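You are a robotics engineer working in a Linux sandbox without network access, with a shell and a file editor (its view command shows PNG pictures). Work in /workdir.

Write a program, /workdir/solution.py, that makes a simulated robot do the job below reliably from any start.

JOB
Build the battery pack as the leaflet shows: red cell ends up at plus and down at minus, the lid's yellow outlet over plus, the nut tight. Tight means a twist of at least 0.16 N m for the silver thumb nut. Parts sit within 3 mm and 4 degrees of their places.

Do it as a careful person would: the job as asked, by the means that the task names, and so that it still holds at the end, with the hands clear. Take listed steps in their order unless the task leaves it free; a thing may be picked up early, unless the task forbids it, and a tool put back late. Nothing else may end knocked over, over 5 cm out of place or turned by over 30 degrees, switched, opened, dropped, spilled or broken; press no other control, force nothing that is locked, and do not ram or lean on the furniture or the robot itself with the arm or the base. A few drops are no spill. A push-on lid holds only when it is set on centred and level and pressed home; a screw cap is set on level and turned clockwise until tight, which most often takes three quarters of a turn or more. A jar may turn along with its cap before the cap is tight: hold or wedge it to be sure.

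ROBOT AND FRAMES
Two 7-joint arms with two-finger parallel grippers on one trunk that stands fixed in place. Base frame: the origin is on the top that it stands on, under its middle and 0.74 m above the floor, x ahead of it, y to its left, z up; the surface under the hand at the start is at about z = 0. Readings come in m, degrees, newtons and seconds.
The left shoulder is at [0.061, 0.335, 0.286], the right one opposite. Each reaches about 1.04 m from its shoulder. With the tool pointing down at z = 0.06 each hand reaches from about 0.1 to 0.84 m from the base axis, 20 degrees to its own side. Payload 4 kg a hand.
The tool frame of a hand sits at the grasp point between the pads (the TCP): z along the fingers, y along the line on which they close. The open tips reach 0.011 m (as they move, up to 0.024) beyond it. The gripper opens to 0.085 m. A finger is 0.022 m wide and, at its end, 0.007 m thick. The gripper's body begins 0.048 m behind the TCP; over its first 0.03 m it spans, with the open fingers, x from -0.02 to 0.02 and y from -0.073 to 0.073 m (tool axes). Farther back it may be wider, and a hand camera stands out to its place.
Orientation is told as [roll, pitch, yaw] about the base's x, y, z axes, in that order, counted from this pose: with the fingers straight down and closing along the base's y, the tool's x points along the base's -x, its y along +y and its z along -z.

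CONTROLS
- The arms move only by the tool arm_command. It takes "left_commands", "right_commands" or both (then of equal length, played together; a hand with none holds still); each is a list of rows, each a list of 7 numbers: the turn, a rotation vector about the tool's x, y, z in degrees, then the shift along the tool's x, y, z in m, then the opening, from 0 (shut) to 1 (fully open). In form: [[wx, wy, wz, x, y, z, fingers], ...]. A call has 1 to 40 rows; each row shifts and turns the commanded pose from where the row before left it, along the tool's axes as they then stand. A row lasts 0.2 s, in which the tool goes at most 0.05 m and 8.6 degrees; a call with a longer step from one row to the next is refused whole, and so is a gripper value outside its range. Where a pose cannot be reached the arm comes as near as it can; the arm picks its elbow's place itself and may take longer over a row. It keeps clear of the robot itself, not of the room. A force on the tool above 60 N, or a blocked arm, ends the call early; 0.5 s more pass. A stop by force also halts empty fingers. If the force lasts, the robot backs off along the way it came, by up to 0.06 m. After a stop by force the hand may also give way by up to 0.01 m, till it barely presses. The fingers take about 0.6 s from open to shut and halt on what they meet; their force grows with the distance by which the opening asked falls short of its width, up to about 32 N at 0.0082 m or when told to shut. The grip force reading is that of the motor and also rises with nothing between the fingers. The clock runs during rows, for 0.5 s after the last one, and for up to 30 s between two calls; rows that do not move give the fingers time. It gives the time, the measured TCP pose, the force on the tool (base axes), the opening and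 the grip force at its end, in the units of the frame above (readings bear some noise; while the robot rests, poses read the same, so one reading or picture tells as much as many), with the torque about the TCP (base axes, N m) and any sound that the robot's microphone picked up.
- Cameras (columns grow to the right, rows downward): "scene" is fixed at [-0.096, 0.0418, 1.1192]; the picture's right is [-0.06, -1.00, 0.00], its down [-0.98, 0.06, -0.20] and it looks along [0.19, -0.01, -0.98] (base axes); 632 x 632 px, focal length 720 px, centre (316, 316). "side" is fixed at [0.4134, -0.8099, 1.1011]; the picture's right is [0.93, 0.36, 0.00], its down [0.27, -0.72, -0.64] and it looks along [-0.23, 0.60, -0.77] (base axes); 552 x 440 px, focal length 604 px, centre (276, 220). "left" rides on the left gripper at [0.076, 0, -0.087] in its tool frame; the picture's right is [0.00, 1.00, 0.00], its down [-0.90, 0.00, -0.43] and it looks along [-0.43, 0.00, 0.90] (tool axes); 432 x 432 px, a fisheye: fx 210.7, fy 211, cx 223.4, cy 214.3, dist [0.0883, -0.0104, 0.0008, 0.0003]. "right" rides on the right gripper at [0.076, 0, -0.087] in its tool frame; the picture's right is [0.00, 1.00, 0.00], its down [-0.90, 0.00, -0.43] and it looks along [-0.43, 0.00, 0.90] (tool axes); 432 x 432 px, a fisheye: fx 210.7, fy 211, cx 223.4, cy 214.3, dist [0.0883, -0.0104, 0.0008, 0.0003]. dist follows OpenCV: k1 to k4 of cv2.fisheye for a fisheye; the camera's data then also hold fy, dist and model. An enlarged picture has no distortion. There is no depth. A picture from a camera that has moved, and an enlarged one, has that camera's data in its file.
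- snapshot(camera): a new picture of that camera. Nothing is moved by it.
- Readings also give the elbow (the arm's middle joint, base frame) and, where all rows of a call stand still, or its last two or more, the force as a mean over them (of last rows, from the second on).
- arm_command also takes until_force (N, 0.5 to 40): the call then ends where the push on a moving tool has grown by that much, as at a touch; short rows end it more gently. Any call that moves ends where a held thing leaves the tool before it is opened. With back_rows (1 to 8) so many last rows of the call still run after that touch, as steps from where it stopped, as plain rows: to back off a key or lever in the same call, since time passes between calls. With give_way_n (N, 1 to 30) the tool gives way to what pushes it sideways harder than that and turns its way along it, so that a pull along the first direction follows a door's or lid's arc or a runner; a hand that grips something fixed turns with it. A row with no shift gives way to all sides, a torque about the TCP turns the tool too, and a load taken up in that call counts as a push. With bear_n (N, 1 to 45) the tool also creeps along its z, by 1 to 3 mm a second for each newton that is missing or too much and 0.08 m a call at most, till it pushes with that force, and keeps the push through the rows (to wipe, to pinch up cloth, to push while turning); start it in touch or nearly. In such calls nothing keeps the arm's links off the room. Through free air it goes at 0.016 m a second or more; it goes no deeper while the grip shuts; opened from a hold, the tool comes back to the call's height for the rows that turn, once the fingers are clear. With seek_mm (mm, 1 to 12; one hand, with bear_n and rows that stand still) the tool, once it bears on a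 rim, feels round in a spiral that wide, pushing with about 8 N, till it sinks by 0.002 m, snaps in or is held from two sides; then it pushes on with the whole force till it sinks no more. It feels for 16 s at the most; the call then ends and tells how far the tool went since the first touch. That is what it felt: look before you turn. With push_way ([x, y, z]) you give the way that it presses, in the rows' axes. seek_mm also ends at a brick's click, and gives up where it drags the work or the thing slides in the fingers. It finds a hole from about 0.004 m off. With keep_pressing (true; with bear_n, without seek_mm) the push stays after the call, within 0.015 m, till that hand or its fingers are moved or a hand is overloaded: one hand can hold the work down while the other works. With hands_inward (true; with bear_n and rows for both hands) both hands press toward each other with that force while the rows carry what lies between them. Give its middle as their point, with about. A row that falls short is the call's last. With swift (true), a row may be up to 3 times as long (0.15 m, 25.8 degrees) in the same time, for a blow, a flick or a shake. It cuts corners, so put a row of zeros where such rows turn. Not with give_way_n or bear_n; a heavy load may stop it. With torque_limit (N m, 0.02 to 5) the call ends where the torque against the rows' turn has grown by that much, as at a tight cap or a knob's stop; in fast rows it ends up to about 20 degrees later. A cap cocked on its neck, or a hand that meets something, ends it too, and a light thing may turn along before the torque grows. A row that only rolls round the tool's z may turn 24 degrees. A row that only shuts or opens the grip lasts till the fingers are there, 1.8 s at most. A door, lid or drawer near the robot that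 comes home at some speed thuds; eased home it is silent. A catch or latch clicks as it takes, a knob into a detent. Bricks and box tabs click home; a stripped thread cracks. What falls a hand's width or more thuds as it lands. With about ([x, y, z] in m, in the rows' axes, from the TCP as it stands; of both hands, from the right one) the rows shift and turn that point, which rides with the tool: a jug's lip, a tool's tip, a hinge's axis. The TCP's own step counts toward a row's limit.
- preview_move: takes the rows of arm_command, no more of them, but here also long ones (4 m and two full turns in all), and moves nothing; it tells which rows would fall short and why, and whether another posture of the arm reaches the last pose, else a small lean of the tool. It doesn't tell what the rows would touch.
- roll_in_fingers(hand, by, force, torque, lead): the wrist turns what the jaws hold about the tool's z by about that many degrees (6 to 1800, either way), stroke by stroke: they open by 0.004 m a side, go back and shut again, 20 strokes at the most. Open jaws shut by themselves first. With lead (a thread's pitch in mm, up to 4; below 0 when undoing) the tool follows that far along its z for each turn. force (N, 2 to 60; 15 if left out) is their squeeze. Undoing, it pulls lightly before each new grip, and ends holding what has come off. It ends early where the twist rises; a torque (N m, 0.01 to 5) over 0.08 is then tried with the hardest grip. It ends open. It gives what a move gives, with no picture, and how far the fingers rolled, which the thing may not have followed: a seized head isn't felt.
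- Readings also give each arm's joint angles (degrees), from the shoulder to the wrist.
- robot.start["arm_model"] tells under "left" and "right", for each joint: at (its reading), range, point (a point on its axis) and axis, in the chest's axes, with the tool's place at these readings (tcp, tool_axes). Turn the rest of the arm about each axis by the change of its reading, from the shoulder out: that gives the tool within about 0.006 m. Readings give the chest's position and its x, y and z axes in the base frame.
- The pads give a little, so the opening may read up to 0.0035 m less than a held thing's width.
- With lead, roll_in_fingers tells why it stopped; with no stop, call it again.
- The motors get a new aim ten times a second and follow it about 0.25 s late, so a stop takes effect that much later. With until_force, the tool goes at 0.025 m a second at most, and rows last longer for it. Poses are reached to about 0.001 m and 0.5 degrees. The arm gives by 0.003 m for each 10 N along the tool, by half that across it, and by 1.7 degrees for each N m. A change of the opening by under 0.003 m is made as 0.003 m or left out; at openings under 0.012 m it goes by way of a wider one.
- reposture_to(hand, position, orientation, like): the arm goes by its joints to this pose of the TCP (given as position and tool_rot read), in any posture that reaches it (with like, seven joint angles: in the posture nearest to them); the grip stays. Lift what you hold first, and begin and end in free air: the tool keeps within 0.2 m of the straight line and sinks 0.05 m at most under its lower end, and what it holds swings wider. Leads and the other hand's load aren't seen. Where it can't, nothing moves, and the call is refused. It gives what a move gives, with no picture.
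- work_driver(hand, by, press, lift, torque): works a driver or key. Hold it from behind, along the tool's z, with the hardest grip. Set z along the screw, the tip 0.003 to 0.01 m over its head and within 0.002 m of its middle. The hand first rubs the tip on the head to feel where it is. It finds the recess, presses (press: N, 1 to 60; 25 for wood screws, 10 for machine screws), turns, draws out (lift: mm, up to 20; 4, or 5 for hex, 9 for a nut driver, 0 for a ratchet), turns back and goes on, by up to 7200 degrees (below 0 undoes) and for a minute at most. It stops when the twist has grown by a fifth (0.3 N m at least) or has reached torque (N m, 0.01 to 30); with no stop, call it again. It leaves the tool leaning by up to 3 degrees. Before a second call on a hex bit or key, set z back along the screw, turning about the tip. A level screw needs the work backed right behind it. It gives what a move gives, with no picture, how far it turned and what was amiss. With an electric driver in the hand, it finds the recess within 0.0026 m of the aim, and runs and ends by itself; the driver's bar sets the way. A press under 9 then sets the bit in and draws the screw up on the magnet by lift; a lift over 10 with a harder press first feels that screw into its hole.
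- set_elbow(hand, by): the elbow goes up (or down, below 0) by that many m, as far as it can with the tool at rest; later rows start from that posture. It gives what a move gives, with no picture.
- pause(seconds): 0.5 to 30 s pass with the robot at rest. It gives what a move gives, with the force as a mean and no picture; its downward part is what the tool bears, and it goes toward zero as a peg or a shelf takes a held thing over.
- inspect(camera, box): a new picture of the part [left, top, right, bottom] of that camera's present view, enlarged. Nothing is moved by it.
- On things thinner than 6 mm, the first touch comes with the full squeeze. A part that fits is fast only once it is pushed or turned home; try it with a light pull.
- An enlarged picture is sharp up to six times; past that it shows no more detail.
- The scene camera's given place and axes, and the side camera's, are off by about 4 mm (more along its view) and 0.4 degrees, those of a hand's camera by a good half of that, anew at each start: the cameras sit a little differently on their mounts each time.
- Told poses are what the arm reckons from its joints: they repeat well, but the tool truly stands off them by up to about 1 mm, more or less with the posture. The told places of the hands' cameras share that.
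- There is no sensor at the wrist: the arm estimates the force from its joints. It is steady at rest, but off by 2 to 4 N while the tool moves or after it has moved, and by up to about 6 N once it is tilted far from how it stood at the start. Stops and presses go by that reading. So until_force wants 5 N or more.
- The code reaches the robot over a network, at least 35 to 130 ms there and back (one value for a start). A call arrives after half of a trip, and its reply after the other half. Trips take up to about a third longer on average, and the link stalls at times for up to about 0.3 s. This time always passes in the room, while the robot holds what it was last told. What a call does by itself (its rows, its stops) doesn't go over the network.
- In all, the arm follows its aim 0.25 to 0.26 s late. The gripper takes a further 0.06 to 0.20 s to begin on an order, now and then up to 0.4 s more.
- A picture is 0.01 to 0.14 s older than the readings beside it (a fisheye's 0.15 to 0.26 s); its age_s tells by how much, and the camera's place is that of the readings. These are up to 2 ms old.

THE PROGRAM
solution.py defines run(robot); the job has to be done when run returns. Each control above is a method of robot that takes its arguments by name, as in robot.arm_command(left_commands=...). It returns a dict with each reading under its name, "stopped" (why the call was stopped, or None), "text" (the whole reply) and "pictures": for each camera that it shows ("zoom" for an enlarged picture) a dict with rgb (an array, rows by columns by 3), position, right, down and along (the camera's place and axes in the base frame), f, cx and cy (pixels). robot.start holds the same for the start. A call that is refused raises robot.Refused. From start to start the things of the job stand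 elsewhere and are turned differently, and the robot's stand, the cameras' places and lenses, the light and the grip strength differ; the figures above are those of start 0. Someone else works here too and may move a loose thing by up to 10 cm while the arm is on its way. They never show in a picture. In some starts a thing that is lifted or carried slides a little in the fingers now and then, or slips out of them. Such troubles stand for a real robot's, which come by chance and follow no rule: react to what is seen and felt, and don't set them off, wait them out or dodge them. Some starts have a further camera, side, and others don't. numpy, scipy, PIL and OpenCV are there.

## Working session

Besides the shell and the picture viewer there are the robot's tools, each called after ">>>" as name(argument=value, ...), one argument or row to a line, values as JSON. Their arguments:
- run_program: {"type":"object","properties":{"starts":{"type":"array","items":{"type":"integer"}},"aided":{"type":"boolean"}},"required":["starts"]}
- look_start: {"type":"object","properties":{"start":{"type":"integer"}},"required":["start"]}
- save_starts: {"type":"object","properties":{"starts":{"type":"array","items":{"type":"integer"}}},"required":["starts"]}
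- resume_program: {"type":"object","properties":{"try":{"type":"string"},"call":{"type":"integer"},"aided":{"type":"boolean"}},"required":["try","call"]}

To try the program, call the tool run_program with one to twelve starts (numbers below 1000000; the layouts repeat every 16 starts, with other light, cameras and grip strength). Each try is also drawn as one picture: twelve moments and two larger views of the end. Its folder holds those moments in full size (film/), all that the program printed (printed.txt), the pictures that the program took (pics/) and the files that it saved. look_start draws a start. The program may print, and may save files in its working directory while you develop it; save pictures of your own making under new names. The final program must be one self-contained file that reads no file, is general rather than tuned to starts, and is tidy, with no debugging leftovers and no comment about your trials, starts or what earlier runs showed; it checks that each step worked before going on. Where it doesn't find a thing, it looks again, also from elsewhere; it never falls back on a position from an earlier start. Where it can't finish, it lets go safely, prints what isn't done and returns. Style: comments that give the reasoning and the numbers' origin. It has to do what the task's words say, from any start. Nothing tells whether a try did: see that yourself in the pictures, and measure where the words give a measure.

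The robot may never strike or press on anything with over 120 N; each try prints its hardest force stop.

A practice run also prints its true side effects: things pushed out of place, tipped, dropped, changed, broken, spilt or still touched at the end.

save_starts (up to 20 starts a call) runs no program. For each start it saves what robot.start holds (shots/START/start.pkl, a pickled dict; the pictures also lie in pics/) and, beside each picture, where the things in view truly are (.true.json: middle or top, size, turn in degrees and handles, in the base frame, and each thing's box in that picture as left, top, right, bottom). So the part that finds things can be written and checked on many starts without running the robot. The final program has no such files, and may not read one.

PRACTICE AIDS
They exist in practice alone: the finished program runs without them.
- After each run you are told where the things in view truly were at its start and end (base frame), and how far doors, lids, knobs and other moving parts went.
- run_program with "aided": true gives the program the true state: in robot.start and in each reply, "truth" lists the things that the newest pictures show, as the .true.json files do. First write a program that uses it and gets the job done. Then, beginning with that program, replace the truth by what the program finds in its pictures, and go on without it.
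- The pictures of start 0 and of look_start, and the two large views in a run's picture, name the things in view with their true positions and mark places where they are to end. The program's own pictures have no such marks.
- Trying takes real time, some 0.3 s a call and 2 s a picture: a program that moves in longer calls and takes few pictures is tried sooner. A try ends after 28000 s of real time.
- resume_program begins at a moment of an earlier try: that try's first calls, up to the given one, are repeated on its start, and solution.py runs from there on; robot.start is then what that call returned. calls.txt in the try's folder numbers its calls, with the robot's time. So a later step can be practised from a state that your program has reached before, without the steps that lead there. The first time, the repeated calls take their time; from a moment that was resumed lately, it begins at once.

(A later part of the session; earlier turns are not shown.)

```bash
cd /workdir; ls; ls dev dev/src; wc -l dev/src/*; cat dev/build.sh; cat dev/src/60_job.py
```

```text
dev
pics
runs
shots
solution.py
start0
view
dev:
__pycache__
build.sh
col.py
debug.py
ed.py
g3.py
geo.py
geo2.py
kin.py
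mc.py
mc2.sh
mcd.py
mcl.py
mcl2.sh
n1.py
n2.py
n3.py
n4.py
notight.py
p1.py
p2.py
p3.py
pk.py
prog.py
q1.py
q2.py
q3.py
q4.py
r1.py
r2.py
r3.py
r4.py
r5.py
r6.py
res.py
s1.py
sheet.py
short.py
src
src_v1
src_v2
src_v3
src_v4
t1.py
t2.py
t3.py
t4.py
t5.py
t6.py
t7.py
u1.py
u2.py
vl.py
vs.py
w1.py
w2.py
x_base.py
x_drop.py
x_helper.py
x_n1.py
x_n2.py
x_nut.py
x_perch.py
x_perch2.py
x_perch3.py
x_rp.py
x_rp2.py
x_rp3.py
xlib.py

dev/src:
00_head.py
10_models.py
20_vision.py
30_arm.py
40_bench.py
50_plan.py
60_job.py
    86 dev/src/00_head.py
   232 dev/src/10_models.py
   423 dev/src/20_vision.py
   391 dev/src/30_arm.py
   123 dev/src/40_bench.py
   260 dev/src/50_plan.py
   514 dev/src/60_job.py
  2029 total
#!/bin/bash
# concatenates the parts; with an argument, appends that dev file (overrides for experiments)
cd /workdir
cat dev/src/*.py > dev/prog.py
if [ "$1" = "lib" ]; then exit 0; fi
if [ -n "$1" ]; then cat dev/prog.py "$@" > solution.py; else cp dev/prog.py solution.py; fi
# ----------------------------------------------------------------------- job

PROOF = 0.2         # N m; a quarter more than the 0.16 that count as tight
MOST_STEPS = 60     # a smooth run takes 10
MOST_SEARCHES = 3   # of the whole table in vain, each from other sides
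HALF_TURN = pose(rotation=turn(Z, 180))


def extent(model):
    """Half the side of a picture that shows all of the model."""
    return 0.012 + (model.high - model.low).max() / 2


def refined(view, part):
    """The resting part's pose to a fraction of a millimetre."""
    play = 0.7 * (part.floor > 0)   # a cell can lean a little in its hole
    guesses = [part]
    if part.model is LID and part.up[2] < -0.9:   # with its outlet underneath, only its slope tells its ends apart
        guesses.append(dataclasses.replace(part, pose=nudged(part.pose, np.r_[0, 0, 0, 0, 0, 180])))
    level = max((fit(guess, [view], (0.003, 0.003, 0.0002, play, play, 5), reach=0.002)[0] for guess in guesses),
                key=lambda thing: snugness(view, thing))
    if part.floor > 0:
        return level
    # It may be propped on something; a freer fit is always a little snugger, so it has to be far better.
    rough = search(view, part, (0.004, 0.004, 0, 12, 12, 12), grounded=True)
    propped, _ = fit(rough, [view], (0.002, 0.002, 0.002, 3, 3, 3), reach=0.002)
    return propped if snugness(view, propped) > 1.7 * snugness(view, level) else level


def as_resting(views, part):
    """The way of resting on the part's support that agrees best with views from different sides."""
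    model, pixel = part.model, views[0].project(part.place)[0]
    support = part.place[2] - min(model.rests, key=lambda rest: abs(rest[0][2] - part.up[2]))[1]
    trials = [search(views[0], Thing(model, pose(views[0].at_height(pixel, support + height), resting(up))),
                     (0.004, 0.004, 0, 0, 0, 180 * (abs(up[2]) < 1))) for up, height in model.rests]
    return max(trials, key=lambda trial: min(view.match(trial) for view in views))


def as_held(view, load, tool):
    """The load as it now sits in the fingers; it can slide along the pads and pivot between them."""
    axes, model = tool[:3, :3], load.model
    before = Thing(model, tool @ load.pose)
    kept, _ = fit(before, [view], (0.001, 0.0005, 0.0002, 0.3, 0.3, 0.3), axes, reach=0.002)
    guesses = [before] + [search(view, before, (slide, 0, slide, 0, 2000 * slide, 0), axes)
                          for slide in (0.0015, 0.003, 0.005, 0.008, 0.012)]
    slid = [fit(guess, [view], (0.004, 0.0005, 0.004, 0.4, 6, 0.4), axes)[0] for guess in guesses]
    # One picture tells depth and tilt less well than they were known on the
    # table, so these are kept unless a change fits plainly better.
    held = max([kept, *slid], key=lambda thing: snugness(view, thing) * (1.2 if thing is kept else 1))
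    if view.match(held) < 0.5 * model.least:
        return None
    if model.is_round:   # it keeps its roll, which the fit has lost
        held.pose = pose(held.place, swing(before.pose[:3, 2], held.pose[:3, 2]) @ before.pose[:3, :3])
    return Thing(model, inv(tool) @ held.pose)


def height_over_seat(view, seat, shell):
    """How far the part's higher end stands above its seat, or None if none is there the right way round."""
    expected, axes = seated_at(seat, shell), shell.pose[:3, :3]
    if seat.model is SPACER:   # the cells stand 11 mm out of it
        rim = (CELL_RADIUS + 0.001) * around(16)
        for x in HOLES:
            view.hide(carried(shell.pose, np.vstack([rim + [x, 0, z] for z in (0.033, 0.044)])))
    play = 0 if seat.model.is_round else 1   # a bar can rock and turn a little on the post
    guesses = expected, search(view, expected, (0.0003, 0.0003, 0.003, 0, 2 * play, play), axes)
    fits = [fit(guess, [view], (0.0003, 0.0003, 0.002, 1, 1 + play, 1), axes, reach=0.002)[0] for guess in guesses]
    found = max(fits, key=lambda thing: snugness(view, thing))
    if view.match(found) < 0.45 * seat.model.least or apart(found.pose, expected.pose) > 0.002:
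        return None
    return (spine(found) - spine(expected))[:, 2].max() if play else found.place[2] - expected.place[2]


def plus_lead(view, shell):
    """By how much the red plus signs agree better with this pose of the shell than with it turned round."""
    side = carried(inv(shell), view.eye)[1]
    if abs(side) < 0.04:   # the signs are on the long faces
        return 0
    marks = np.array([(x + dx, np.sign(side) * BAR_HALF_WIDTH, z)
                      for x in HOLES[::2] for dx in (-0.002, 0, 0.002) for z in (-0.008, -0.010, -0.012)])
    return view.colour("red", carried(shell, marks)) - view.colour("red", carried(shell, marks * [-1, 1, 1]))


class Job:
    def __init__(self, robot):
        self.rig, self.bench = Rig(robot), Bench()
        self.arm = None        # the one at work
        self.is_tight = False
        self.vain_searches = 0

    # Getting about.

    def workers(self):
        """The arms that can reach round the shell, the nearest first."""
        if not self.bench.shell:
            return self.rig.arms
        reach = {arm: norm(arm.shoulder - self.bench.shell.place) for arm in self.rig.arms}
        return sorted((arm for arm in reach if reach[arm] <= max(0.68, min(reach.values()))), key=reach.get)

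    def calibrated(self):
        return [arm for arm in self.rig.arms if arm.shell]

    def park(self, arm, shunned):
        """Takes the hand up and to the side that is away from the shunned point."""
        away = 45 * np.sign(arm.shoulder[1] - shunned[1])
        goal = tool_pose(arm.shoulder + turn(Z, away) @ [0.33, 0, 0.07], away + 180)
        if apart(arm.aim, goal) > 0.01:
            arm.travel(goal, self.bench.room())

    def park_both(self):
        """Clears the cameras' view of the work."""
        for arm in self.rig.arms * 2:   # one may have to wait for the other
            self.park(arm, self.bench.shell.place if self.bench.shell else np.zeros(3))

    def use(self, arm):
        for other in self.rig.arms:
            if other is not arm:
                self.park(other, arm.shoulder)
        self.arm = arm

    def go_over(self, goal):
        room = self.bench.room()
        if not self.arm.travel(self.arm.hover(goal, room, self.arm.outline()), room):
            raise Setback(f"the {self.arm.side} arm found no way to its goal")

    # Looking.

    def look_down(self, point, distance, half, yaw):
        """A view by the empty hand from above the point, as near the given yaw as is easy."""
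        arm, room = self.arm, self.bench.room()
        if arm.opening < FULL_OPENING:
            arm.rise(room)
            arm.set_fingers(FULL_OPENING)

        def cost(tool):
            return (arm.strain(tool) + abs(wrapped(yaw_of(tool) - yaw)) / 30
                    + angle(tool[:3, 2], -Z) / 5 + 30 * tool[2, 3])

        tools = (arm.hover(tool, room, arm.outline()) for tool in sorted(aimed_at(point, distance, arm, yaw), key=cost))
        tools = itertools.islice((tool for tool in tools if arm.fits(tool, room, arm.outline())), 48)
        for tool in sorted(tools, key=cost)[:12]:
            if arm.travel(tool, room):
                return arm.camera.look(point, half)
        return None

    def views(self):
        """Views of the work area, ever more thorough: by the fixed cameras, then by hand from two sides."""
        shell, latest = self.bench.shell, (self.arm or self.rig.arms[0]).aim[:3, 3]
        if not shell:
            yield from (camera.look_wide() for camera in self.rig.cameras)
        self.park_both()
        middle = shell.place * [1, 1, 0] if shell else 0.28 * X
        for camera in self.rig.cameras:
            for dy in (-0.19, 0.19) if shell else (-0.55, -0.19, 0.19, 0.55):
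                yield camera.look(middle + [0.03, dy, 0], 0.27)
        span = 0.3 if shell else 0.7
        spots = [middle + [dx, dy, 0] for dx in (-0.11, 0.11) for dy in np.arange(-span, span + 0.1, 0.2)]
        spins = np.array([0, 100]) - 70 * self.vain_searches
        for spin, spot in itertools.product(spins, sorted(spots, key=lambda p: norm(p - latest))):
            self.use(min(self.workers(), key=lambda arm: abs(norm((spot - arm.shoulder)[:2]) - 0.4)))
            yield self.look_down(spot, 0.3, 0.18, bearing(spot - self.arm.shoulder) + 180 + spin)

    def survey(self, is_enough):
        for view in filter(None, self.views()):
            self.bench.note(view)
            if is_enough():
                return

    def lost(self, model):
        self.vain_searches += 1
        return Setback(f"the {model.name} is nowhere to be seen")

    def find_shell(self):
        for view in filter(None, self.views()):
            found = detect(view, SHELL)
            if found and found[0].match > SHELL.least:
                self.bench.shell = shell = found[0]
                break
        else:
            raise self.lost(SHELL)
        self.park_both()
        for camera in self.rig.cameras:
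            view = camera.look(shell.place, 0.12)
            for found in detect(view, SHELL)[:1] if view else []:
                if found.match > SHELL.least:
                    camera.gains = view.balance(found)
            if not self.bench.leaflets:
                self.bench.note_leaflets(camera.look_wide())
        self.survey(self.bench.is_complete)

    def calibrate(self, arm):
        """Measures the shell from all sides, and with it the camera's mount, and reads the signs.

        Opposite views cancel the mount's sideways error; two heights tell its
        tilt from its shift.
        """
        self.use(arm)
        shell, views, guides = self.bench.shell, [], []
        row = bearing(shell.pose[:3, 0])
        for quarter in sorted(range(4), key=lambda k: arm.twist(tool_pose(shell.place, row + 90 * k))):
            view = self.look_down(shell.place, 0.09 if quarter % 2 else 0.17, 0.08, row + 90 * quarter)
            for found in detect(view, SHELL, expected=[shell.place], most=2)[:1] if view else []:
                if found.match > SHELL.least:
                    views.append(view)
                    guides.append(found.pose if found.pose[:3, 0] @ shell.pose[:3, 0] > 0 else found.pose @ HALF_TURN)
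        lead = sum(plus_lead(view, guide) for view, guide in zip(views, guides))
        if len(views) < 3 or abs(lead) < 0.15:
            raise Setback(f"the {arm.side} camera did not show the shell and its signs clearly")
        shell, mount = fit(Thing(SHELL, guides[0]), views, (0.01, 0.01, 0, 0, 0, 3),
                           mount_doubt=(0.002, 0.002, 0.002, 0.3, 0.3, 0.3), guides=guides)
        arm.camera.mount, arm.camera.gains = mount, views[0].balance(Thing(SHELL, guides[0]))
        arm.shell = self.bench.shell = Thing(SHELL, shell.pose if lead > 0 else shell.pose @ HALF_TURN)

    def look_closely(self, part, yaw):
        """The part as the hand sees it from close by; it is followed if it has been moved."""
        bench, model, has_looked = self.bench, part.model, False
        for distance, half, spin in ((0.1, 0.085, 0), (0.2, 0.16, 0), (0.1, 0.085, 90), (0.1, 0.085, -90)):
            view = self.look_down(part.place, distance, half, yaw + spin)
            if view is None:
                continue
            has_looked, seen = True, [thing for thing in bench.note(view, close=True) if thing.model is model]
            if seen:
                nearest = min(seen, key=lambda thing: apart(thing.pose, part.pose) - 0.1 * thing.match)
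                if half < 0.1 and apart(nearest.pose, part.pose) < 0.03:
                    if model is NUT:   # from one side it looks much the same upside down or leaning
                        other = self.look_down(nearest.place, distance, half, yaw_of(self.arm.aim) + 150)
                        nearest.pose = as_resting([view, other or view], nearest).pose
                    nearest.pose = refined(view, nearest).pose
                    return nearest
                part = nearest
        if not has_looked:   # the last look before the grip will have to do
            return part
        bench.forget(part)
        bench.mirages.append(part)
        raise Setback(f"no {model.name} is where one seemed to be")

    def heights(self, seats):
        """How high the parts that show at these seats stand over them."""
        self.use(self.arm if self.arm.shell else self.calibrated()[0])
        arm = self.arm
        middle = carried(arm.shell.pose, np.mean([seat.place for seat in seats], axis=0))
        view = self.look_down(middle, 0.05, 0.075, yaw_of(arm.aim))
        if view is None:
            raise Setback("the pack could not be looked at")
        heights = {seat: height_over_seat(view, seat, arm.shell) for seat in seats}
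        return {seat: height for seat, height in heights.items() if height is not None}

    def review(self, seats):
        """Looks at the pack, notes which of these seats are filled, and returns how high their parts stand."""
        heights = self.heights(seats)
        if heights.get(SPACER_SEAT, 0) > 0.002:   # askew by 2.5 degrees or more
            self.level_spacer()
            heights = self.heights(seats)
        heights = {seat: height for seat, height in heights.items()   # the post's tip is 8 mm over the lid
                   if -0.003 < height < 0.003 + 0.008 * (seat is NUT_SEAT)}
        if any(seat not in self.bench.filled for seat in heights):
            self.bench.stalls = 0
        self.bench.filled = [seat for seat in self.bench.filled if seat not in seats] + list(heights)
        return heights

    # Handling.

    def choose(self, model):
        """A plan for the next part of this kind, made from a close look by the arm that carries it out."""
        bench = self.bench
        if not bench.candidates(model):
            self.survey(lambda: bench.candidates(model))
        # An arm that is too far off to measure the shell can still fetch what the other cannot take.
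        prices = {arm: 2 * (arm is not self.arm) + 20 * (not arm.shell) + bench.whim() for arm in self.rig.arms}
        options = [(part, next(plans(part, prices, bench), None)) for part in bench.candidates(model)]
        # A part in the shell blocks a seat, and one that stands free is the most easily upset.
        options.sort(key=lambda pair: (not inside(bench.shell, pair[0].place),
                                       pair[1].moves_left if pair[1] else np.inf, pair[0].floor))
        for part, rough in options:
            untried = dict(prices)
            arm = rough.arm if rough else min(prices, key=lambda a: norm(a.shoulder - part.place))
            while arm:
                self.use(arm)
                part = self.look_closely(part, yaw_of(rough.tool if rough else arm.aim))
                if model is NUT and part.up[2] > -0.9 and apart(part.pose, bench.shell.pose) < 0.012:
                    raise Setback("the nut is on the post already")   # if it is fast, it would lift the pack
                for plan in itertools.islice(plans(part, {arm: untried.pop(arm)}, bench), 30):
                    if is_feasible(plan, bench):
                        return plan
                rough = next(plans(part, untried, bench), None)
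                arm = rough and rough.arm
            if part.floor < 0:
                self.drag(part)
                raise Setback(f"the {model.name} could not be taken where it lay")
        raise Setback(f"no {model.name} can be taken") if options else self.lost(model)

    def drag(self, part):
        """Draws a part that is hemmed in, or too near a shoulder, into the open."""
        options = [option for arm in self.rig.arms for option in drags(part, arm, self.bench) if option[0] < 100]
        if not options:
            return
        _, arm, start, shift = min(options, key=lambda option: option[0])
        self.use(arm)
        arm.set_fingers(0)
        self.go_over(start)
        if arm.lower(shifted(start, -0.004 * Z)):
            arm.press(straight(arm.aim, shifted(arm.aim, shift), 0.005))
            part.pose = shifted(part.pose, shift)

    def pick(self, plan):
        arm, part, name = plan.arm, plan.part, plan.part.model.name
        arm.set_fingers(plan.opening)
        self.go_over(plan.tool)
        self.bench.forget(part)   # from here on it is either taken or has to be sought anew
        # A last look from just above tells whether it still lies there.
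        if arm.lower(shifted(plan.tool, 0.03 * Z)):
            raise Setback(f"the hand met something over the {name}")
        arm.move([arm.aim])
        view = arm.camera.look(part.place, extent(part.model))
        if view:
            seen = search(view, part, (0.002, 0.002, 0, 0, 0, 2))
            if seen.match < 0.6 * part.model.least or apart(seen.pose, part.pose) > 0.004:
                raise Setback(f"the {name} is no longer where it was")
        if arm.lower(plan.tool) and arm.tool[2, 3] > plan.tool[2, 3] + 0.003:
            raise Setback(f"the hand met something at the {name}")
        if not arm.grip(plan.width):
            raise Setback(f"the fingers did not close on the {name}")
        # The pads square and centre the part; only its place along them depends on where the hand stopped.
        arm.load = plan.load
        arm.load.place[::2] = carried(inv(arm.tool), part.place)[::2]
        arm.rise(self.bench.room())

    def measure_load(self, goal):
        """Measures the load on the way to the goal, where bare table lies behind it in the picture."""
        arm, room = self.arm, self.bench.room()
        above = arm.hover(goal, room, arm.outline())
        eye, points = carried(above, arm.camera.frame[:3, 3]), spine(Thing(arm.load.model, above @ arm.load.pose))
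        behind = eye + (points - eye) * np.minimum((eye[2] - 0.02) / np.maximum(eye[2] - points[:, 2:], 0.01), 3)
        offsets = [radius * way for radius in (0.05, 0.08) for way in around(8)]
        offsets.sort(key=lambda offset: arm.strain(shifted(above, offset)) + 30 * norm(offset)
                     - 200 * min(room.distance(behind + offset).min(), 0.03))
        for offset in offsets[:4]:
            if arm.travel(arm.hover(shifted(above, offset), room, arm.outline()), room):
                view = arm.camera.look(carried(arm.tool, arm.load.place), extent(arm.load.model))
                load = view and as_held(view, arm.load, arm.tool)
                if load:
                    arm.load = load
                    return True
        return False

    def adapted(self, plan, may_seat):
        """The plan with the best ending for the load as it now sits in the fingers."""
        arm, bench = plan.arm, self.bench
        room, load = bench.room(), arm.load
        spots = free_spots(arm, bench, room, load.model)
        options = [plan] * (may_seat and not plan.moves_left)
        options += [dataclasses.replace(plan, up=up, moves_left=1) for up in (plan.up, plan.part.up)]
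        for option in options:
            found = endings(option, load, bench, room, spots, 12)
            if option.moves_left:
                found.sort(key=lambda ending: outlook(ending, load, self.calibrated(), bench))
            for ending in found:
                if arm.way_to(arm.hover(ending.release(load), room, arm.outline()), room, arm.outline()):
                    return ending
        raise Setback(f"there is no place to put the {load.model.name}")

    def set_in(self, plan):
        """Lowers the load to its place; tells whether it went all the way down."""
        arm, goal = plan.arm, plan.release(plan.arm.load)
        self.go_over(goal)
        arm.lower(shifted(goal, -0.008 * Z))
        if plan.seat and arm.tool[2, 3] > goal[2, 3] + 0.003:   # on a rim: feel for the hole
            arm.press([arm.aim] * 2, seek_mm=3)
        # A nut that is upside down finds no thread and sinks further.
        return (-0.005 if plan.seat is NUT_SEAT else -np.inf) < arm.tool[2, 3] - goal[2, 3] < 0.003

    def level_spacer(self):
        """Pushes each end of the spacer down to its height, with the fingertips astride the outer cell."""
        arm, width = self.arm, 2 * CELL_RADIUS + 0.003
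        row = bearing(arm.shell.pose[:3, 0])
        arm.set_fingers(width)
        for x in (HOLES[0], HOLES[-1]):
            # The tips' edges are rounded, so they go 1 mm lower than the spacer's top.
            place = carried(arm.shell.pose, SPACER_SEAT.place + [x, 0, SPACER.high[2] + tip_length(width) - 0.001])
            tool = min((tool_pose(place, row + side) for side in (0, 180)), key=arm.strain)
            self.go_over(tool)
            arm.lower(tool)

    def move_part(self, model):
        """Takes one part to its seat, or to a free spot from which it can be taken better."""
        plan = self.choose(model)
        self.pick(plan)
        arm, bench = plan.arm, self.bench
        for attempt in range(5):
            measured = self.measure_load(plan.release(arm.load))
            plan = self.adapted(plan, may_seat=measured and attempt < 3)
            if self.set_in(plan):
                break
            arm.rise(bench.room())
        else:
            raise Setback(f"the {model.name} would not go down")
        if plan.seat is NUT_SEAT:
            self.start_thread()
        part = Thing(model, arm.tool @ arm.load.pose)
        arm.set_fingers(plan.opening)
        if not plan.seat:
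            bench.loose.append(part)
        elif not self.review([plan.seat]):
            raise Setback(f"the {model.name} is not in its seat")

    # The nut.

    def start_thread(self):
        """Turns the held nut clockwise about the post, by enough for it to stay on.

        The push keeps it on the thread, and is too light to make it slide in weak pads.
        """
        post, aim = pose(self.arm.shell.place), self.arm.aim
        self.arm.press([post @ pose(rotation=turn(Z, -a)) @ inv(post) @ aim for a in range(8, 160, 8)], force=6)

    def turn_nut(self, height, degrees, torque):
        """Rolls the nut, which stands so high over its seat; tells whether the twist rose to the torque."""
        arm, width = self.arm, 2 * NUT.high[0]
        # The tips reach 6 mm below the disc's middle, which leaves 4.5 mm to the lid.
        place = carried(arm.shell.pose, NUT_SEAT.place) + (height + tip_length(width) - 0.006) * Z
        arm.set_fingers(width + 2 * SIDE_GAP)
        if norm(arm.aim[:3, 3] - place) < 0.008:
            arm.move(straight(arm.aim, tool_pose(place, yaw_of(arm.aim))))
        else:
            grip = tool_pose(place, bearing(place - arm.shoulder) + 180 + 60)
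            self.go_over(grip)
            if arm.lower(grip):
                raise Setback("the hand met something at the nut")
        stopped = self.rig.call("roll_in_fingers", hand=arm.side, by=degrees, force=60, torque=torque,
                                lead=np.copysign(1000 * PITCH, degrees))
        arm.aim = arm.tool
        return stopped is not None and "twist" in stopped

    def nut_height(self):
        height = self.review([NUT_SEAT]).get(NUT_SEAT)
        if height is None:
            raise Setback("the nut is not on the post")
        return max(height, 0)

    def tighten(self):
        """Runs the nut down, in two goes or more, and pulls it tight."""
        before = self.nut_height()
        is_stiff = self.turn_nut(before, 1260, PROOF)
        height = self.nut_height()
        if not is_stiff:
            if height > before - PITCH:
                raise Setback("the nut does not go down")
        elif height > 0.002:   # it may be cross-threaded: back to the thread's start
            self.turn_nut(height, -360 * max(1, (THREAD - height) / PITCH), 1)
            raise Setback("the nut stopped short of the lid")
        else:
            # The wrist feels the twist somewhat early, so it is asked for about twice what is
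            # needed. Weak pads slip before that; the proof shows that the nut bears enough.
            for torque in (0.3, 0.3, 0.3):
                self.turn_nut(0, 60, torque)
            if not self.turn_nut(0, 60, PROOF):
                raise Setback("the nut does not bear the twist")
            self.is_tight = self.nut_height() < 0.002

    # The whole.

    def let_go(self):
        """Opens the hand, after lowering what it holds onto whatever is below, and lifts it clear."""
        arm = self.arm
        if arm is None:
            return
        if arm.load:
            arm.lower(shifted(arm.aim, -(lowest(arm.aim, arm.outline()) + 0.003) * Z))
        if arm.ordered == 0:
            arm.set_fingers(max(arm.opening, arm.reading("grip_width")) + 2 * SIDE_GAP)
        arm.rise(self.bench.room())

    def take_stock(self):
        """After a setback a part may have fallen anywhere, also into its seat."""
        if self.calibrated():
            self.review(self.bench.open_seats(self.bench.due()) or [NUT_SEAT])
            self.survey(self.bench.is_complete)

    def step(self):
        if self.bench.shell is None:
            return self.find_shell()
        # Both arms have to measure the shell while its holes still show.
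        for arm in self.workers()[::-1]:
            if not arm.shell and not self.bench.filled:
                return self.calibrate(arm)
        self.bench.stalls += 1
        return self.move_part(self.bench.due()) if self.bench.due() else self.tighten()

    def undone(self):
        missing = [f"{len(self.bench.open_seats(model))} x {model.name} not in place"
                   for model in PARTS if self.bench.open_seats(model)]
        return missing + ["the nut not tightened"] * (not self.is_tight)


def attempt(robot, action):
    """Tells whether the action went through."""
    try:
        action()
    except (Setback, robot.Refused) as setback:
        print(f"Setback: {setback}")
        return False
    return True


def run(robot):
    job = Job(robot)
    for _ in range(MOST_STEPS):
        if not attempt(robot, job.step):
            attempt(robot, job.let_go)
            attempt(robot, job.take_stock)
        if job.is_tight or job.vain_searches == MOST_SEARCHES:
            break
    attempt(robot, job.let_go)
    attempt(robot, job.park_both)
    print("Not done: " + "; ".join(job.undone()) if job.undone() else "The pack is built and the nut is tight.")
```

```bash
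cd /workdir; cat dev/src/00_head.py dev/src/30_arm.py
```

```text
"""Build the battery pack: four cells, the spacer, the lid and the thumb nut.

Each part is found by fitting a model of it to the pictures, looked at again
from close by, gripped, measured in the fingers and only then set in. A part
that has fallen over, or cannot be taken straight, is first set down the right
way up on a free spot. Lengths are in metres and angles in degrees; a pose is a
4 x 4 matrix, in the base frame unless it says otherwise.
"""
import dataclasses
import functools
import heapq
import itertools

import cv2
import numpy as np
from scipy.optimize import least_squares
from scipy.spatial.transform import Rotation

# ------------------------------------------------------------------ geometry

X, Y, Z = np.eye(3)
norm = np.linalg.norm
inv = np.linalg.inv


def unit(v):
    return v / (norm(v, axis=-1, keepdims=True) + 1e-12)


def turn(axis, degrees):
    """The rotation by so many degrees (one number or several) about a unit axis."""
    return Rotation.from_rotvec(np.multiply.outer(degrees, axis), degrees=True).as_matrix()


def turn_vector(rotation):
    return Rotation.from_matrix(rotation).as_rotvec(degrees=True)


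def angle(a, b):
    return np.degrees(np.arctan2(norm(np.cross(a, b)), a @ b))


def swing(a, b):
    """The least rotation that takes direction a to direction b."""
    return turn(unit(np.cross(a, b)), angle(a, b))


def wrapped(degrees):
    return (degrees + 180) % 360 - 180


def pose(place=(0, 0, 0), rotation=np.eye(3)):
    """A pose, or a stack of poses from stacks of places or rotations."""
    place, rotation = np.asarray(place, float), np.asarray(rotation, float)
    out = np.zeros(np.broadcast_shapes(place.shape[:-1], rotation.shape[:-2]) + (4, 4))
    out[..., :3, :3], out[..., :3, 3], out[..., 3, 3] = rotation, place, 1
    return out


def carried(frame, points):
    return np.asarray(points) @ frame[:3, :3].T + frame[:3, 3]


def shifted(frame, by):
    return pose(by) @ frame


def nudged(frame, step, axes=np.eye(3)):
    """The pose shifted by step[:3] and turned about its origin by step[3:], in the given axes."""
    rotation = Rotation.from_rotvec(step[..., 3:] @ axes.T, degrees=True).as_matrix()
    return pose(frame[:3, 3] + step[..., :3] @ axes.T, rotation @ frame[:3, :3])


def bearing(v):
    return np.degrees(np.arctan2(v[1], v[0]))


def apart(a, b):
    """The level distance between two poses."""
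    return norm(a[:2, 3] - b[:2, 3])


def corners(low, high):
    return np.array(list(itertools.product(*zip(low, high))), float)


# ---------------------------------------------------------------------- arms

FINGERS_DOWN = np.diag([-1.0, 1, -1])
FULL_OPENING = 0.085
PAD_HALF = 0.011           # half the width of a finger
WRIST = 0.31               # from the TCP back to the wrist's middle, as in the arm's model
UPPER_ARM, FOREARM = 0.42, 0.315
CARRY_HEIGHT = 0.108       # hand and load travel above the post, the highest thing on the mat
LIFTS = (0.03, 0.07, 0.13, 0.2)   # extra height for a way that would dip or pass too near something


class Setback(Exception):
    """A try at a step has come to nothing; the step is taken up anew."""


def tip_length(width):
    """How far the fingertips reach beyond the TCP at this opening."""
    return np.interp(width, [0, 0.03, 0.045, 0.065, 0.085], [0.024, 0.023, 0.0215, 0.0175, 0.011])


def finger_boxes(width):
    """Tip, finger and links of either side, as (low, high) corners in the tool frame."""
    gap, tip = width / 2, tip_length(width)
    boxes = [((-PAD_HALF, gap, tip - 0.007), (PAD_HALF, gap + 0.0075, tip)),
             ((-PAD_HALF, gap, tip - 0.037), (PAD_HALF, gap + 0.015, tip - 0.007)),
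             ((-0.0195, gap + 0.002, -0.048), (0.0195, gap + 0.031, tip - 0.033))]
    return boxes + [((x0, -y0, z0), (x1, -y1, z1)) for (x0, y0, z0), (x1, y1, z1) in boxes]


BODY_BOXES = [((-0.020, -0.068, -0.100), (0.020, 0.068, -0.048)),    # palm and knuckles
              ((-0.038, -0.040, -0.170), (0.038, 0.040, -0.080)),    # motor
              ((0.040, -0.016, -0.122), (0.096, 0.016, -0.080)),     # camera
              ((-0.056, -0.020, -0.122), (-0.030, 0.020, -0.083)),   # its plug
              ((0.030, -0.046, -0.168), (0.075, 0.046, -0.142)),     # the wrist's sensor
              ((-0.042, -0.042, -0.360), (0.042, 0.042, -0.170))]    # wrist


def skin(box, spacing, margin):
    """Points on a box's faces, each with the distance that it is to keep from things."""
    lines = [np.linspace(a, b, 2 + int(abs(b - a) / spacing)) for a, b in zip(*box)]
    points = np.array(list(itertools.product(*lines)))
    points = points[(np.isclose(points, box[0]) | np.isclose(points, box[1])).any(1)]
    return np.c_[points, np.full(len(points), margin)]


BODY_SKIN = np.vstack([skin(box, 0.022, 0.005) for box in BODY_BOXES])


@functools.cache
def hand_skin(width):
    return np.vstack([skin(box, 0.009, 0.0005) for box in finger_boxes(width)] + [BODY_SKIN])


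class Room:
    """What is in the way: boxes and upright cylinders, each as (pose, low, high, is round)."""

    def __init__(self, solids):
        low, high = (np.array([solid[i] for solid in solids], float) for i in (1, 2))
        self.inverse = inv(np.array([solid[0] for solid in solids]) @ pose((low + high) / 2))
        self.half = (high - low)[:, :, None] / 2
        self.is_round = np.array([solid[3] for solid in solids])

    def distance(self, points):
        """Each point's distance from the nearest solid; below 0 inside."""
        local = self.inverse[:, :3, :3] @ points.T + self.inverse[:, :3, 3:]
        radial = np.hypot(local[self.is_round, 0], local[self.is_round, 1])
        local[self.is_round, 0], local[self.is_round, 1] = radial, 0
        excess = abs(local) - self.half
        return (norm(np.maximum(excess, 0), axis=1) + np.minimum(excess.max(1), 0)).min(0)

    def clearance(self, tool, outline):
        """The room to spare round the outline at this pose of the tool; below 0 where it does not fit."""
        points = carried(tool, outline[:, :3])
        if np.any(points[:, 2] < outline[:, 3]):
            return -1.0
        return (self.distance(points) - outline[:, 3]).min()


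def lowest(tool, outline):
    return carried(tool, outline[:, :3])[:, 2].min()


def solid(thing):
    return thing.pose, thing.model.low, thing.model.high, thing.model.is_round


def tool_pose(place, yaw, lean=np.zeros(3)):
    """Fingers down, turned by `yaw`, then leaned by a level rotation vector."""
    return pose(place, Rotation.from_rotvec(lean, degrees=True).as_matrix() @ turn(Z, yaw) @ FINGERS_DOWN)


def yaw_of(tool):
    upright = tool[:3, :3] @ FINGERS_DOWN
    return np.degrees(np.arctan2(upright[1, 0] - upright[0, 1], upright[0, 0] + upright[1, 1]))


def straight(start, end, stride=0.03):
    """Poses from start to end, the short way, no further apart than a row may go."""
    step = np.r_[end[:3, 3] - start[:3, 3], turn_vector(end[:3, :3] @ start[:3, :3].T)]
    count = int(max(norm(step[:3]) / stride, norm(step[3:]) / 8)) + 1
    return list(nudged(start, np.outer(np.arange(1, count + 1) / count, step)))


@dataclasses.dataclass(eq=False)
class Stop:
    """A place on an arm's way."""
    tool: np.ndarray
    joints: np.ndarray


class Arm:
    """One arm, with the pose that it was last told (`aim`) and what it holds (`load`)."""

    def __init__(self, rig, side):
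        self.rig, self.side = rig, side
        start = rig.robot.start
        foot, hinge = start["arm_model"][side]["point"][:2]
        self.shoulder = np.add(start["chest position"], [foot[0], foot[1], hinge[2]])
        self.joint_ends = np.array(start["arm_model"][side]["range"])[:, 1]
        way = 1 if side == "right" else -1   # the joints about a link's length turn the other way on the left
        self.signs = np.array([way, 1, -way, 1, -way, 1, -way])
        self.aim, self.opening, self.ordered = self.tool, FULL_OPENING, FULL_OPENING
        self.load = None    # a Thing, with its pose in the tool frame
        self.shell = None   # the shell as this arm reckons it, once it has looked
        self.camera = Camera(rig.robot, side, self.blinds, self)

    def reading(self, name):
        return np.array(self.rig.readings[f"{self.side}_{name}"], float)

    @property
    def tool(self):
        rotation = Rotation.from_euler("xyz", self.reading("tool_rot"), degrees=True).as_matrix()
        return pose(self.reading("position"), rotation @ FINGERS_DOWN)

    def blinds(self):
        """The corners of the parts of the hand that its camera sees."""
        boxes = finger_boxes(float(self.reading("grip_width"))) + [((-0.02, -0.068, -0.078), (0.02, 0.068, -0.048))]
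        return [carried(self.tool, corners(*box)) for box in boxes]

    def outline(self):
        """Points on the hand and its load, in the tool frame."""
        points = hand_skin(round(self.opening, 3))
        return np.vstack([points, load_skin(self.load)]) if self.load else points

    def solids(self):
        """The links and the hand, with 2 cm or so to spare."""
        joints = self.shoulder, self.reading("elbow"), carried(self.tool, -WRIST * Z)
        links = [(pose(a, resting(unit(b - a)).T), (-0.07, -0.07, -0.07), (0.07, 0.07, norm(b - a) + 0.07), True)
                 for a, b in zip(joints, joints[1:])]
        return links + [(self.tool, (-0.085, -0.1, -WRIST), (0.125, 0.1, 0.05), False)]

    # What the arm can reach. The links' small sideways offsets are left out,
    # which puts the tool off by some 6 mm; the robot works out the exact angles.

    def posture(self, tool, like=0):
        """The joint angles for this pose, with the elbow highest and the forearm twisted most nearly `like`."""
        wrist = carried(tool, -WRIST * Z) - self.shoulder
        bend = np.arccos(np.clip((wrist @ wrist - UPPER_ARM ** 2 - FOREARM ** 2) / (2 * UPPER_ARM * FOREARM), -1, 1))
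        pitch = np.radians(angle(Z, wrist)) - np.arctan2(FOREARM * np.sin(bend), UPPER_ARM + FOREARM * np.cos(bend))
        hand = (turn(Z, bearing(wrist)) @ turn(Y, np.degrees(pitch + bend))).T @ tool[:3, :3]
        twist = np.radians(like * self.signs[4])
        way = np.copysign(1, hand[:2, 2] @ [np.cos(twist), np.sin(twist)])   # the wrist can bend either way
        return self.signs * [bearing(wrist), np.degrees(pitch), 0, np.degrees(bend), bearing(way * hand[:, 2]),
                             way * angle(Z, hand[:, 2]), bearing(way * hand[2] * [1, -1, 0])]

    def tools_at(self, joints):
        """The tool's pose for each row of joint angles."""
        rotation, place = np.eye(3), self.shoulder
        for angles, axis, length in zip((joints * self.signs).T, (Z, Y) * 4, (0, UPPER_ARM, 0, FOREARM, 0, 0, WRIST)):
            rotation = rotation @ turn(axis, angles)
            place = place + length * rotation[:, :, 2]
        return pose(place, rotation @ turn(Z, 180))

    def twist(self, tool):
        """How far the last joint is turned anticlockwise from having the camera face away from the shoulder."""
        return -(self.posture(tool) * self.signs)[6]

    def strain(self, tool):
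        """A cost for nearing the joints' ends or a straight wrist; infinite beyond the ends."""
        wrist = carried(tool, -WRIST * Z) - self.shoulder
        if not 0.246 < norm(wrist) < 0.728 or norm(wrist[:2]) < 0.12:   # the elbow's range gives 0.243 to 0.735
            return np.inf
        *_, bend, twist = joints = abs(self.posture(tool))
        if np.any(joints > self.joint_ends - [20, 5, 5, 0, 5, 5, 10]):
            return np.inf
        return (twist / 125) ** 4 + max(0, 0.28 - norm(wrist), norm(wrist) - 0.69) * 30 + max(0, 2 - bend / 10)

    def rows(self, path):
        path = [self.aim, *path]
        moves = [inv(a) @ b for a, b in zip(path, path[1:])]
        order = self.ordered / FULL_OPENING
        return {f"{self.side}_commands": [[*map(float, turn_vector(move[:3, :3])), *map(float, move[:3, 3]), order]
                                          for move in moves]}

    def can_reach(self, tool):
        """Whether the robot knows a posture for this pose that is clear of itself."""
        text = self.rig.robot.preview_move(**self.rows([tool]))["text"]
        return "every row is in reach" in text or "another posture of the arm reaches" in text

    def hover(self, tool, room, outline):
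        """The pose above this one at which the hand may travel: clear of tall things too, if it can be."""
        low = shifted(tool, max(0, CARRY_HEIGHT - lowest(tool, outline)) * Z)
        for lift in np.arange(0, 0.36 - low[2, 3], 0.015):
            above = shifted(low, lift * Z)
            if self.strain(above) == np.inf:
                break
            if room.clearance(above, outline) >= 0.006:
                return above
        return low

    def surroundings(self, room):
        return [room] + [Room(arm.solids()) for arm in self.rig.arms if arm is not self]

    def fits(self, tool, room, outline):
        return self.strain(tool) < np.inf and min(r.clearance(tool, outline) for r in self.surroundings(room)) >= 0

    def leg(self, start, end, rooms, outline):
        """Stops along the way on which all joints turn evenly; none if the hand does not stay high and clear.

        The robot accepts only ways that keep near a straight line, as they do
        while no joint but the last turns by more than 50 degrees.
        """
        change = abs(end.joints - start.joints)
        count = 1 + int(change[:6].max() / 50)
        each = 1 + int(change.max() / 3 / count)
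        joints = np.linspace(start.joints, end.joints, count * each + 1)
        path = self.tools_at(joints)
        path[:, :3, 3] += np.linspace(start.tool[:3, 3] - path[0, :3, 3], end.tool[:3, 3] - path[-1, :3, 3], len(path))
        # The way may be as narrow as its ends are, and as low as its start.
        margins = [min(0.006, *(room.clearance(stop.tool, outline) for stop in (start, end))) - 0.003 for room in rooms]
        floor = min(CARRY_HEIGHT, lowest(start.tool, outline)) - 0.006
        for tool in path:
            if lowest(tool, outline) < floor or any(room.clearance(tool, outline) < margin
                                                    for room, margin in zip(rooms, margins)):
                return []
        return [*map(Stop, path[each:-1:each], joints[each:-1:each]), end]

    def drawn_in(self, tool):
        """A pose on the way to or from this one, with the hand upright in the open space before the shoulder."""
        ahead = np.clip(bearing(tool[:3, 3] - self.shoulder), -50, 50)
        yaw = ahead + 180 + np.clip(self.twist(tool), -90, 90)
        return tool_pose(self.shoulder + turn(Z, ahead) @ [0.33, 0, 0.07], yaw)

    def route(self, start, goal, room, outline):
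        """The stops of the shortest clear way from a stop to a pose, if there is any.

        The way may rise at either end and pass through the space before the shoulder.
        """
        rooms = self.surroundings(room)
        leg = functools.cache(lambda a, b: self.leg(a, b, rooms, outline))

        def stops(tools, like=0):
            return [Stop(tool, self.posture(tool, like)) for tool in tools if self.fits(tool, room, outline)]

        ends = stops([goal])
        choices = [stops([shifted(start.tool, lift * Z) for lift in LIFTS], start.joints[4]),
                   stops([self.drawn_in(start.tool)]), stops([self.drawn_in(goal)]),
                   stops([shifted(goal, lift * Z) for lift in LIFTS])] if ends else []
        ways = [[start, *filter(None, way)] for way in itertools.product(*([None, *vias] for vias in choices), ends)]
        ways.sort(key=lambda way: sum(20 + norm(b.joints - a.joints) for a, b in zip(way, way[1:])))
        for way in ways:
            if all(map(leg, way, way[1:])):
                return sum(map(leg, way, way[1:]), [])
        return []

    def way_to(self, goal, room, outline):
        return self.route(Stop(self.aim, self.reading("joint angles")), goal, room, outline)

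    # Moving.

    def act(self, end, control, **arguments):
        """Makes one call that is to end at this pose, and returns why it was stopped, or None."""
        stopped = self.rig.call(control, **arguments)
        self.aim = self.tool if stopped else end
        if self.load and self.reading("grip_width") < self.opening - 0.005:
            name, self.load = self.load.model.name, None
            raise Setback(f"the {name} slipped out of the fingers")
        return stopped

    def follow(self, path, **options):
        for first in range(0, len(path), 40):
            leg = path[first:first + 40]
            stopped = self.act(leg[-1], "arm_command", **self.rows(leg), **options)
            if stopped:
                return stopped
        return None

    def move(self, path):
        """Follows a path through free air and comes to rest at its end."""
        end = path[-1]
        for _ in range(3):
            # The arm lags by 0.25 s and the pictures by as much again.
            stopped = self.follow(path + [end] * 3)
            if stopped:
                raise Setback(f"the {self.side} arm was stopped: {stopped}")
            error = np.r_[self.tool[:3, 3] - end[:3, 3], turn_vector(self.tool[:3, :3] @ end[:3, :3].T)]
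            if norm(error[:3]) < 0.0012 and norm(error[3:]) < 0.8:
                # Part of the error is chance and part has crept into the aim.
                self.aim = nudged(end, error / 2)
                return
            self.aim = self.tool
            if norm(error[:3]) > 0.02:
                break
            path = straight(self.aim, end)
        raise Setback(f"the {self.side} arm did not reach its goal")

    def swing_to(self, stop, halvings=2):
        """Goes by the joints, which unlike long rows keeps the elbow up; tells whether the robot agreed."""
        angles = Rotation.from_matrix(stop.tool[:3, :3] @ FINGERS_DOWN).as_euler("xyz", degrees=True)
        try:
            stopped = self.act(stop.tool, "reposture_to", hand=self.side, position=stop.tool[:3, 3].tolist(),
                               orientation=angles.tolist(), like=stop.joints.tolist())
        except self.rig.robot.Refused:   # a way that is refused whole may be accepted in halves
            joints = (self.reading("joint angles") + stop.joints) / 2
            halves = Stop(self.tools_at(joints[None])[0], joints), stop
            return halvings > 0 and all(self.swing_to(half, halvings - 1) for half in halves)
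        if stopped:
            raise Setback(f"the {self.side} arm was stopped: {stopped}")
        return True

    def travel(self, goal, room):
        """Goes to a pose in free air; tells whether there was a way."""
        self.rise(room)
        stops = self.way_to(goal, room, self.outline())
        if not stops or not all(map(self.swing_to, stops)):
            return False
        self.move([goal])
        return True

    def rise(self, room):
        """Goes straight up to where the hand may travel, or as far as the joints let it."""
        above = self.hover(self.aim, room, self.outline())
        if above[2, 3] > self.aim[2, 3] + 0.002:
            stopped = self.follow(straight(self.aim, above, 0.02) + [above])
            if stopped:
                raise Setback(f"the {self.side} arm was stopped: {stopped}")
            self.aim = self.tool

    def lower(self, goal, force=9):
        """Goes down to the goal, gently, or till it meets something; tells whether it did meet."""
        met = self.follow(straight(self.aim, goal, 0.01), until_force=force) is not None
        if met:   # the aim stays on the way down
            self.aim = shifted(goal, (self.tool[2, 3] - goal[2, 3]) * Z)
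        return met

    def press(self, path, force=12, **options):
        """Follows the path while bearing down; 12 N is twice the most by which the force reading errs."""
        self.follow(path, bear_n=force, push_way=(-self.aim[2, :3]).tolist(), **options)
        self.aim = self.tool

    def set_fingers(self, width):
        if width > 0:
            self.load = None
        self.opening = self.ordered = min(width, FULL_OPENING)
        self.follow([self.aim] * 3)

    def grip(self, width):
        """Shuts the fingers; tells whether they stopped on something of that width."""
        self.set_fingers(0)
        self.opening = width
        return -0.004 < self.reading("grip_width") - width < 0.002


def load_skin(load):
    points = skin((load.model.low, load.model.high), 0.02, 0.0)
    return np.c_[carried(load.pose, points[:, :3]), points[:, 3]]


class Rig:
    """The robot, with its latest readings."""

    def __init__(self, robot):
        self.robot, self.readings = robot, robot.start
        self.arms = [Arm(self, "right"), Arm(self, "left")]
        self.cameras = [Camera(robot, name, self.blinds) for name in ("scene", "side")
                        if name in robot.start["pictures"]]

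    def blinds(self):
        """The corners of boxes that lie within the arms' links."""
        cube, boxes = corners([-0.03] * 3, [0.03] * 3), []
        for arm in self.arms:
            joints = [arm.shoulder * [1, 1, 0], arm.shoulder, arm.reading("elbow"),
                      *carried(arm.tool, [-WRIST * Z, -0.06 * Z])]
            boxes += [np.vstack([a + cube, b + cube]) for a, b in zip(joints, joints[1:])]
        return boxes

    def call(self, control, **arguments):
        self.readings = getattr(self.robot, control)(**arguments)
        return self.readings["stopped"]
```

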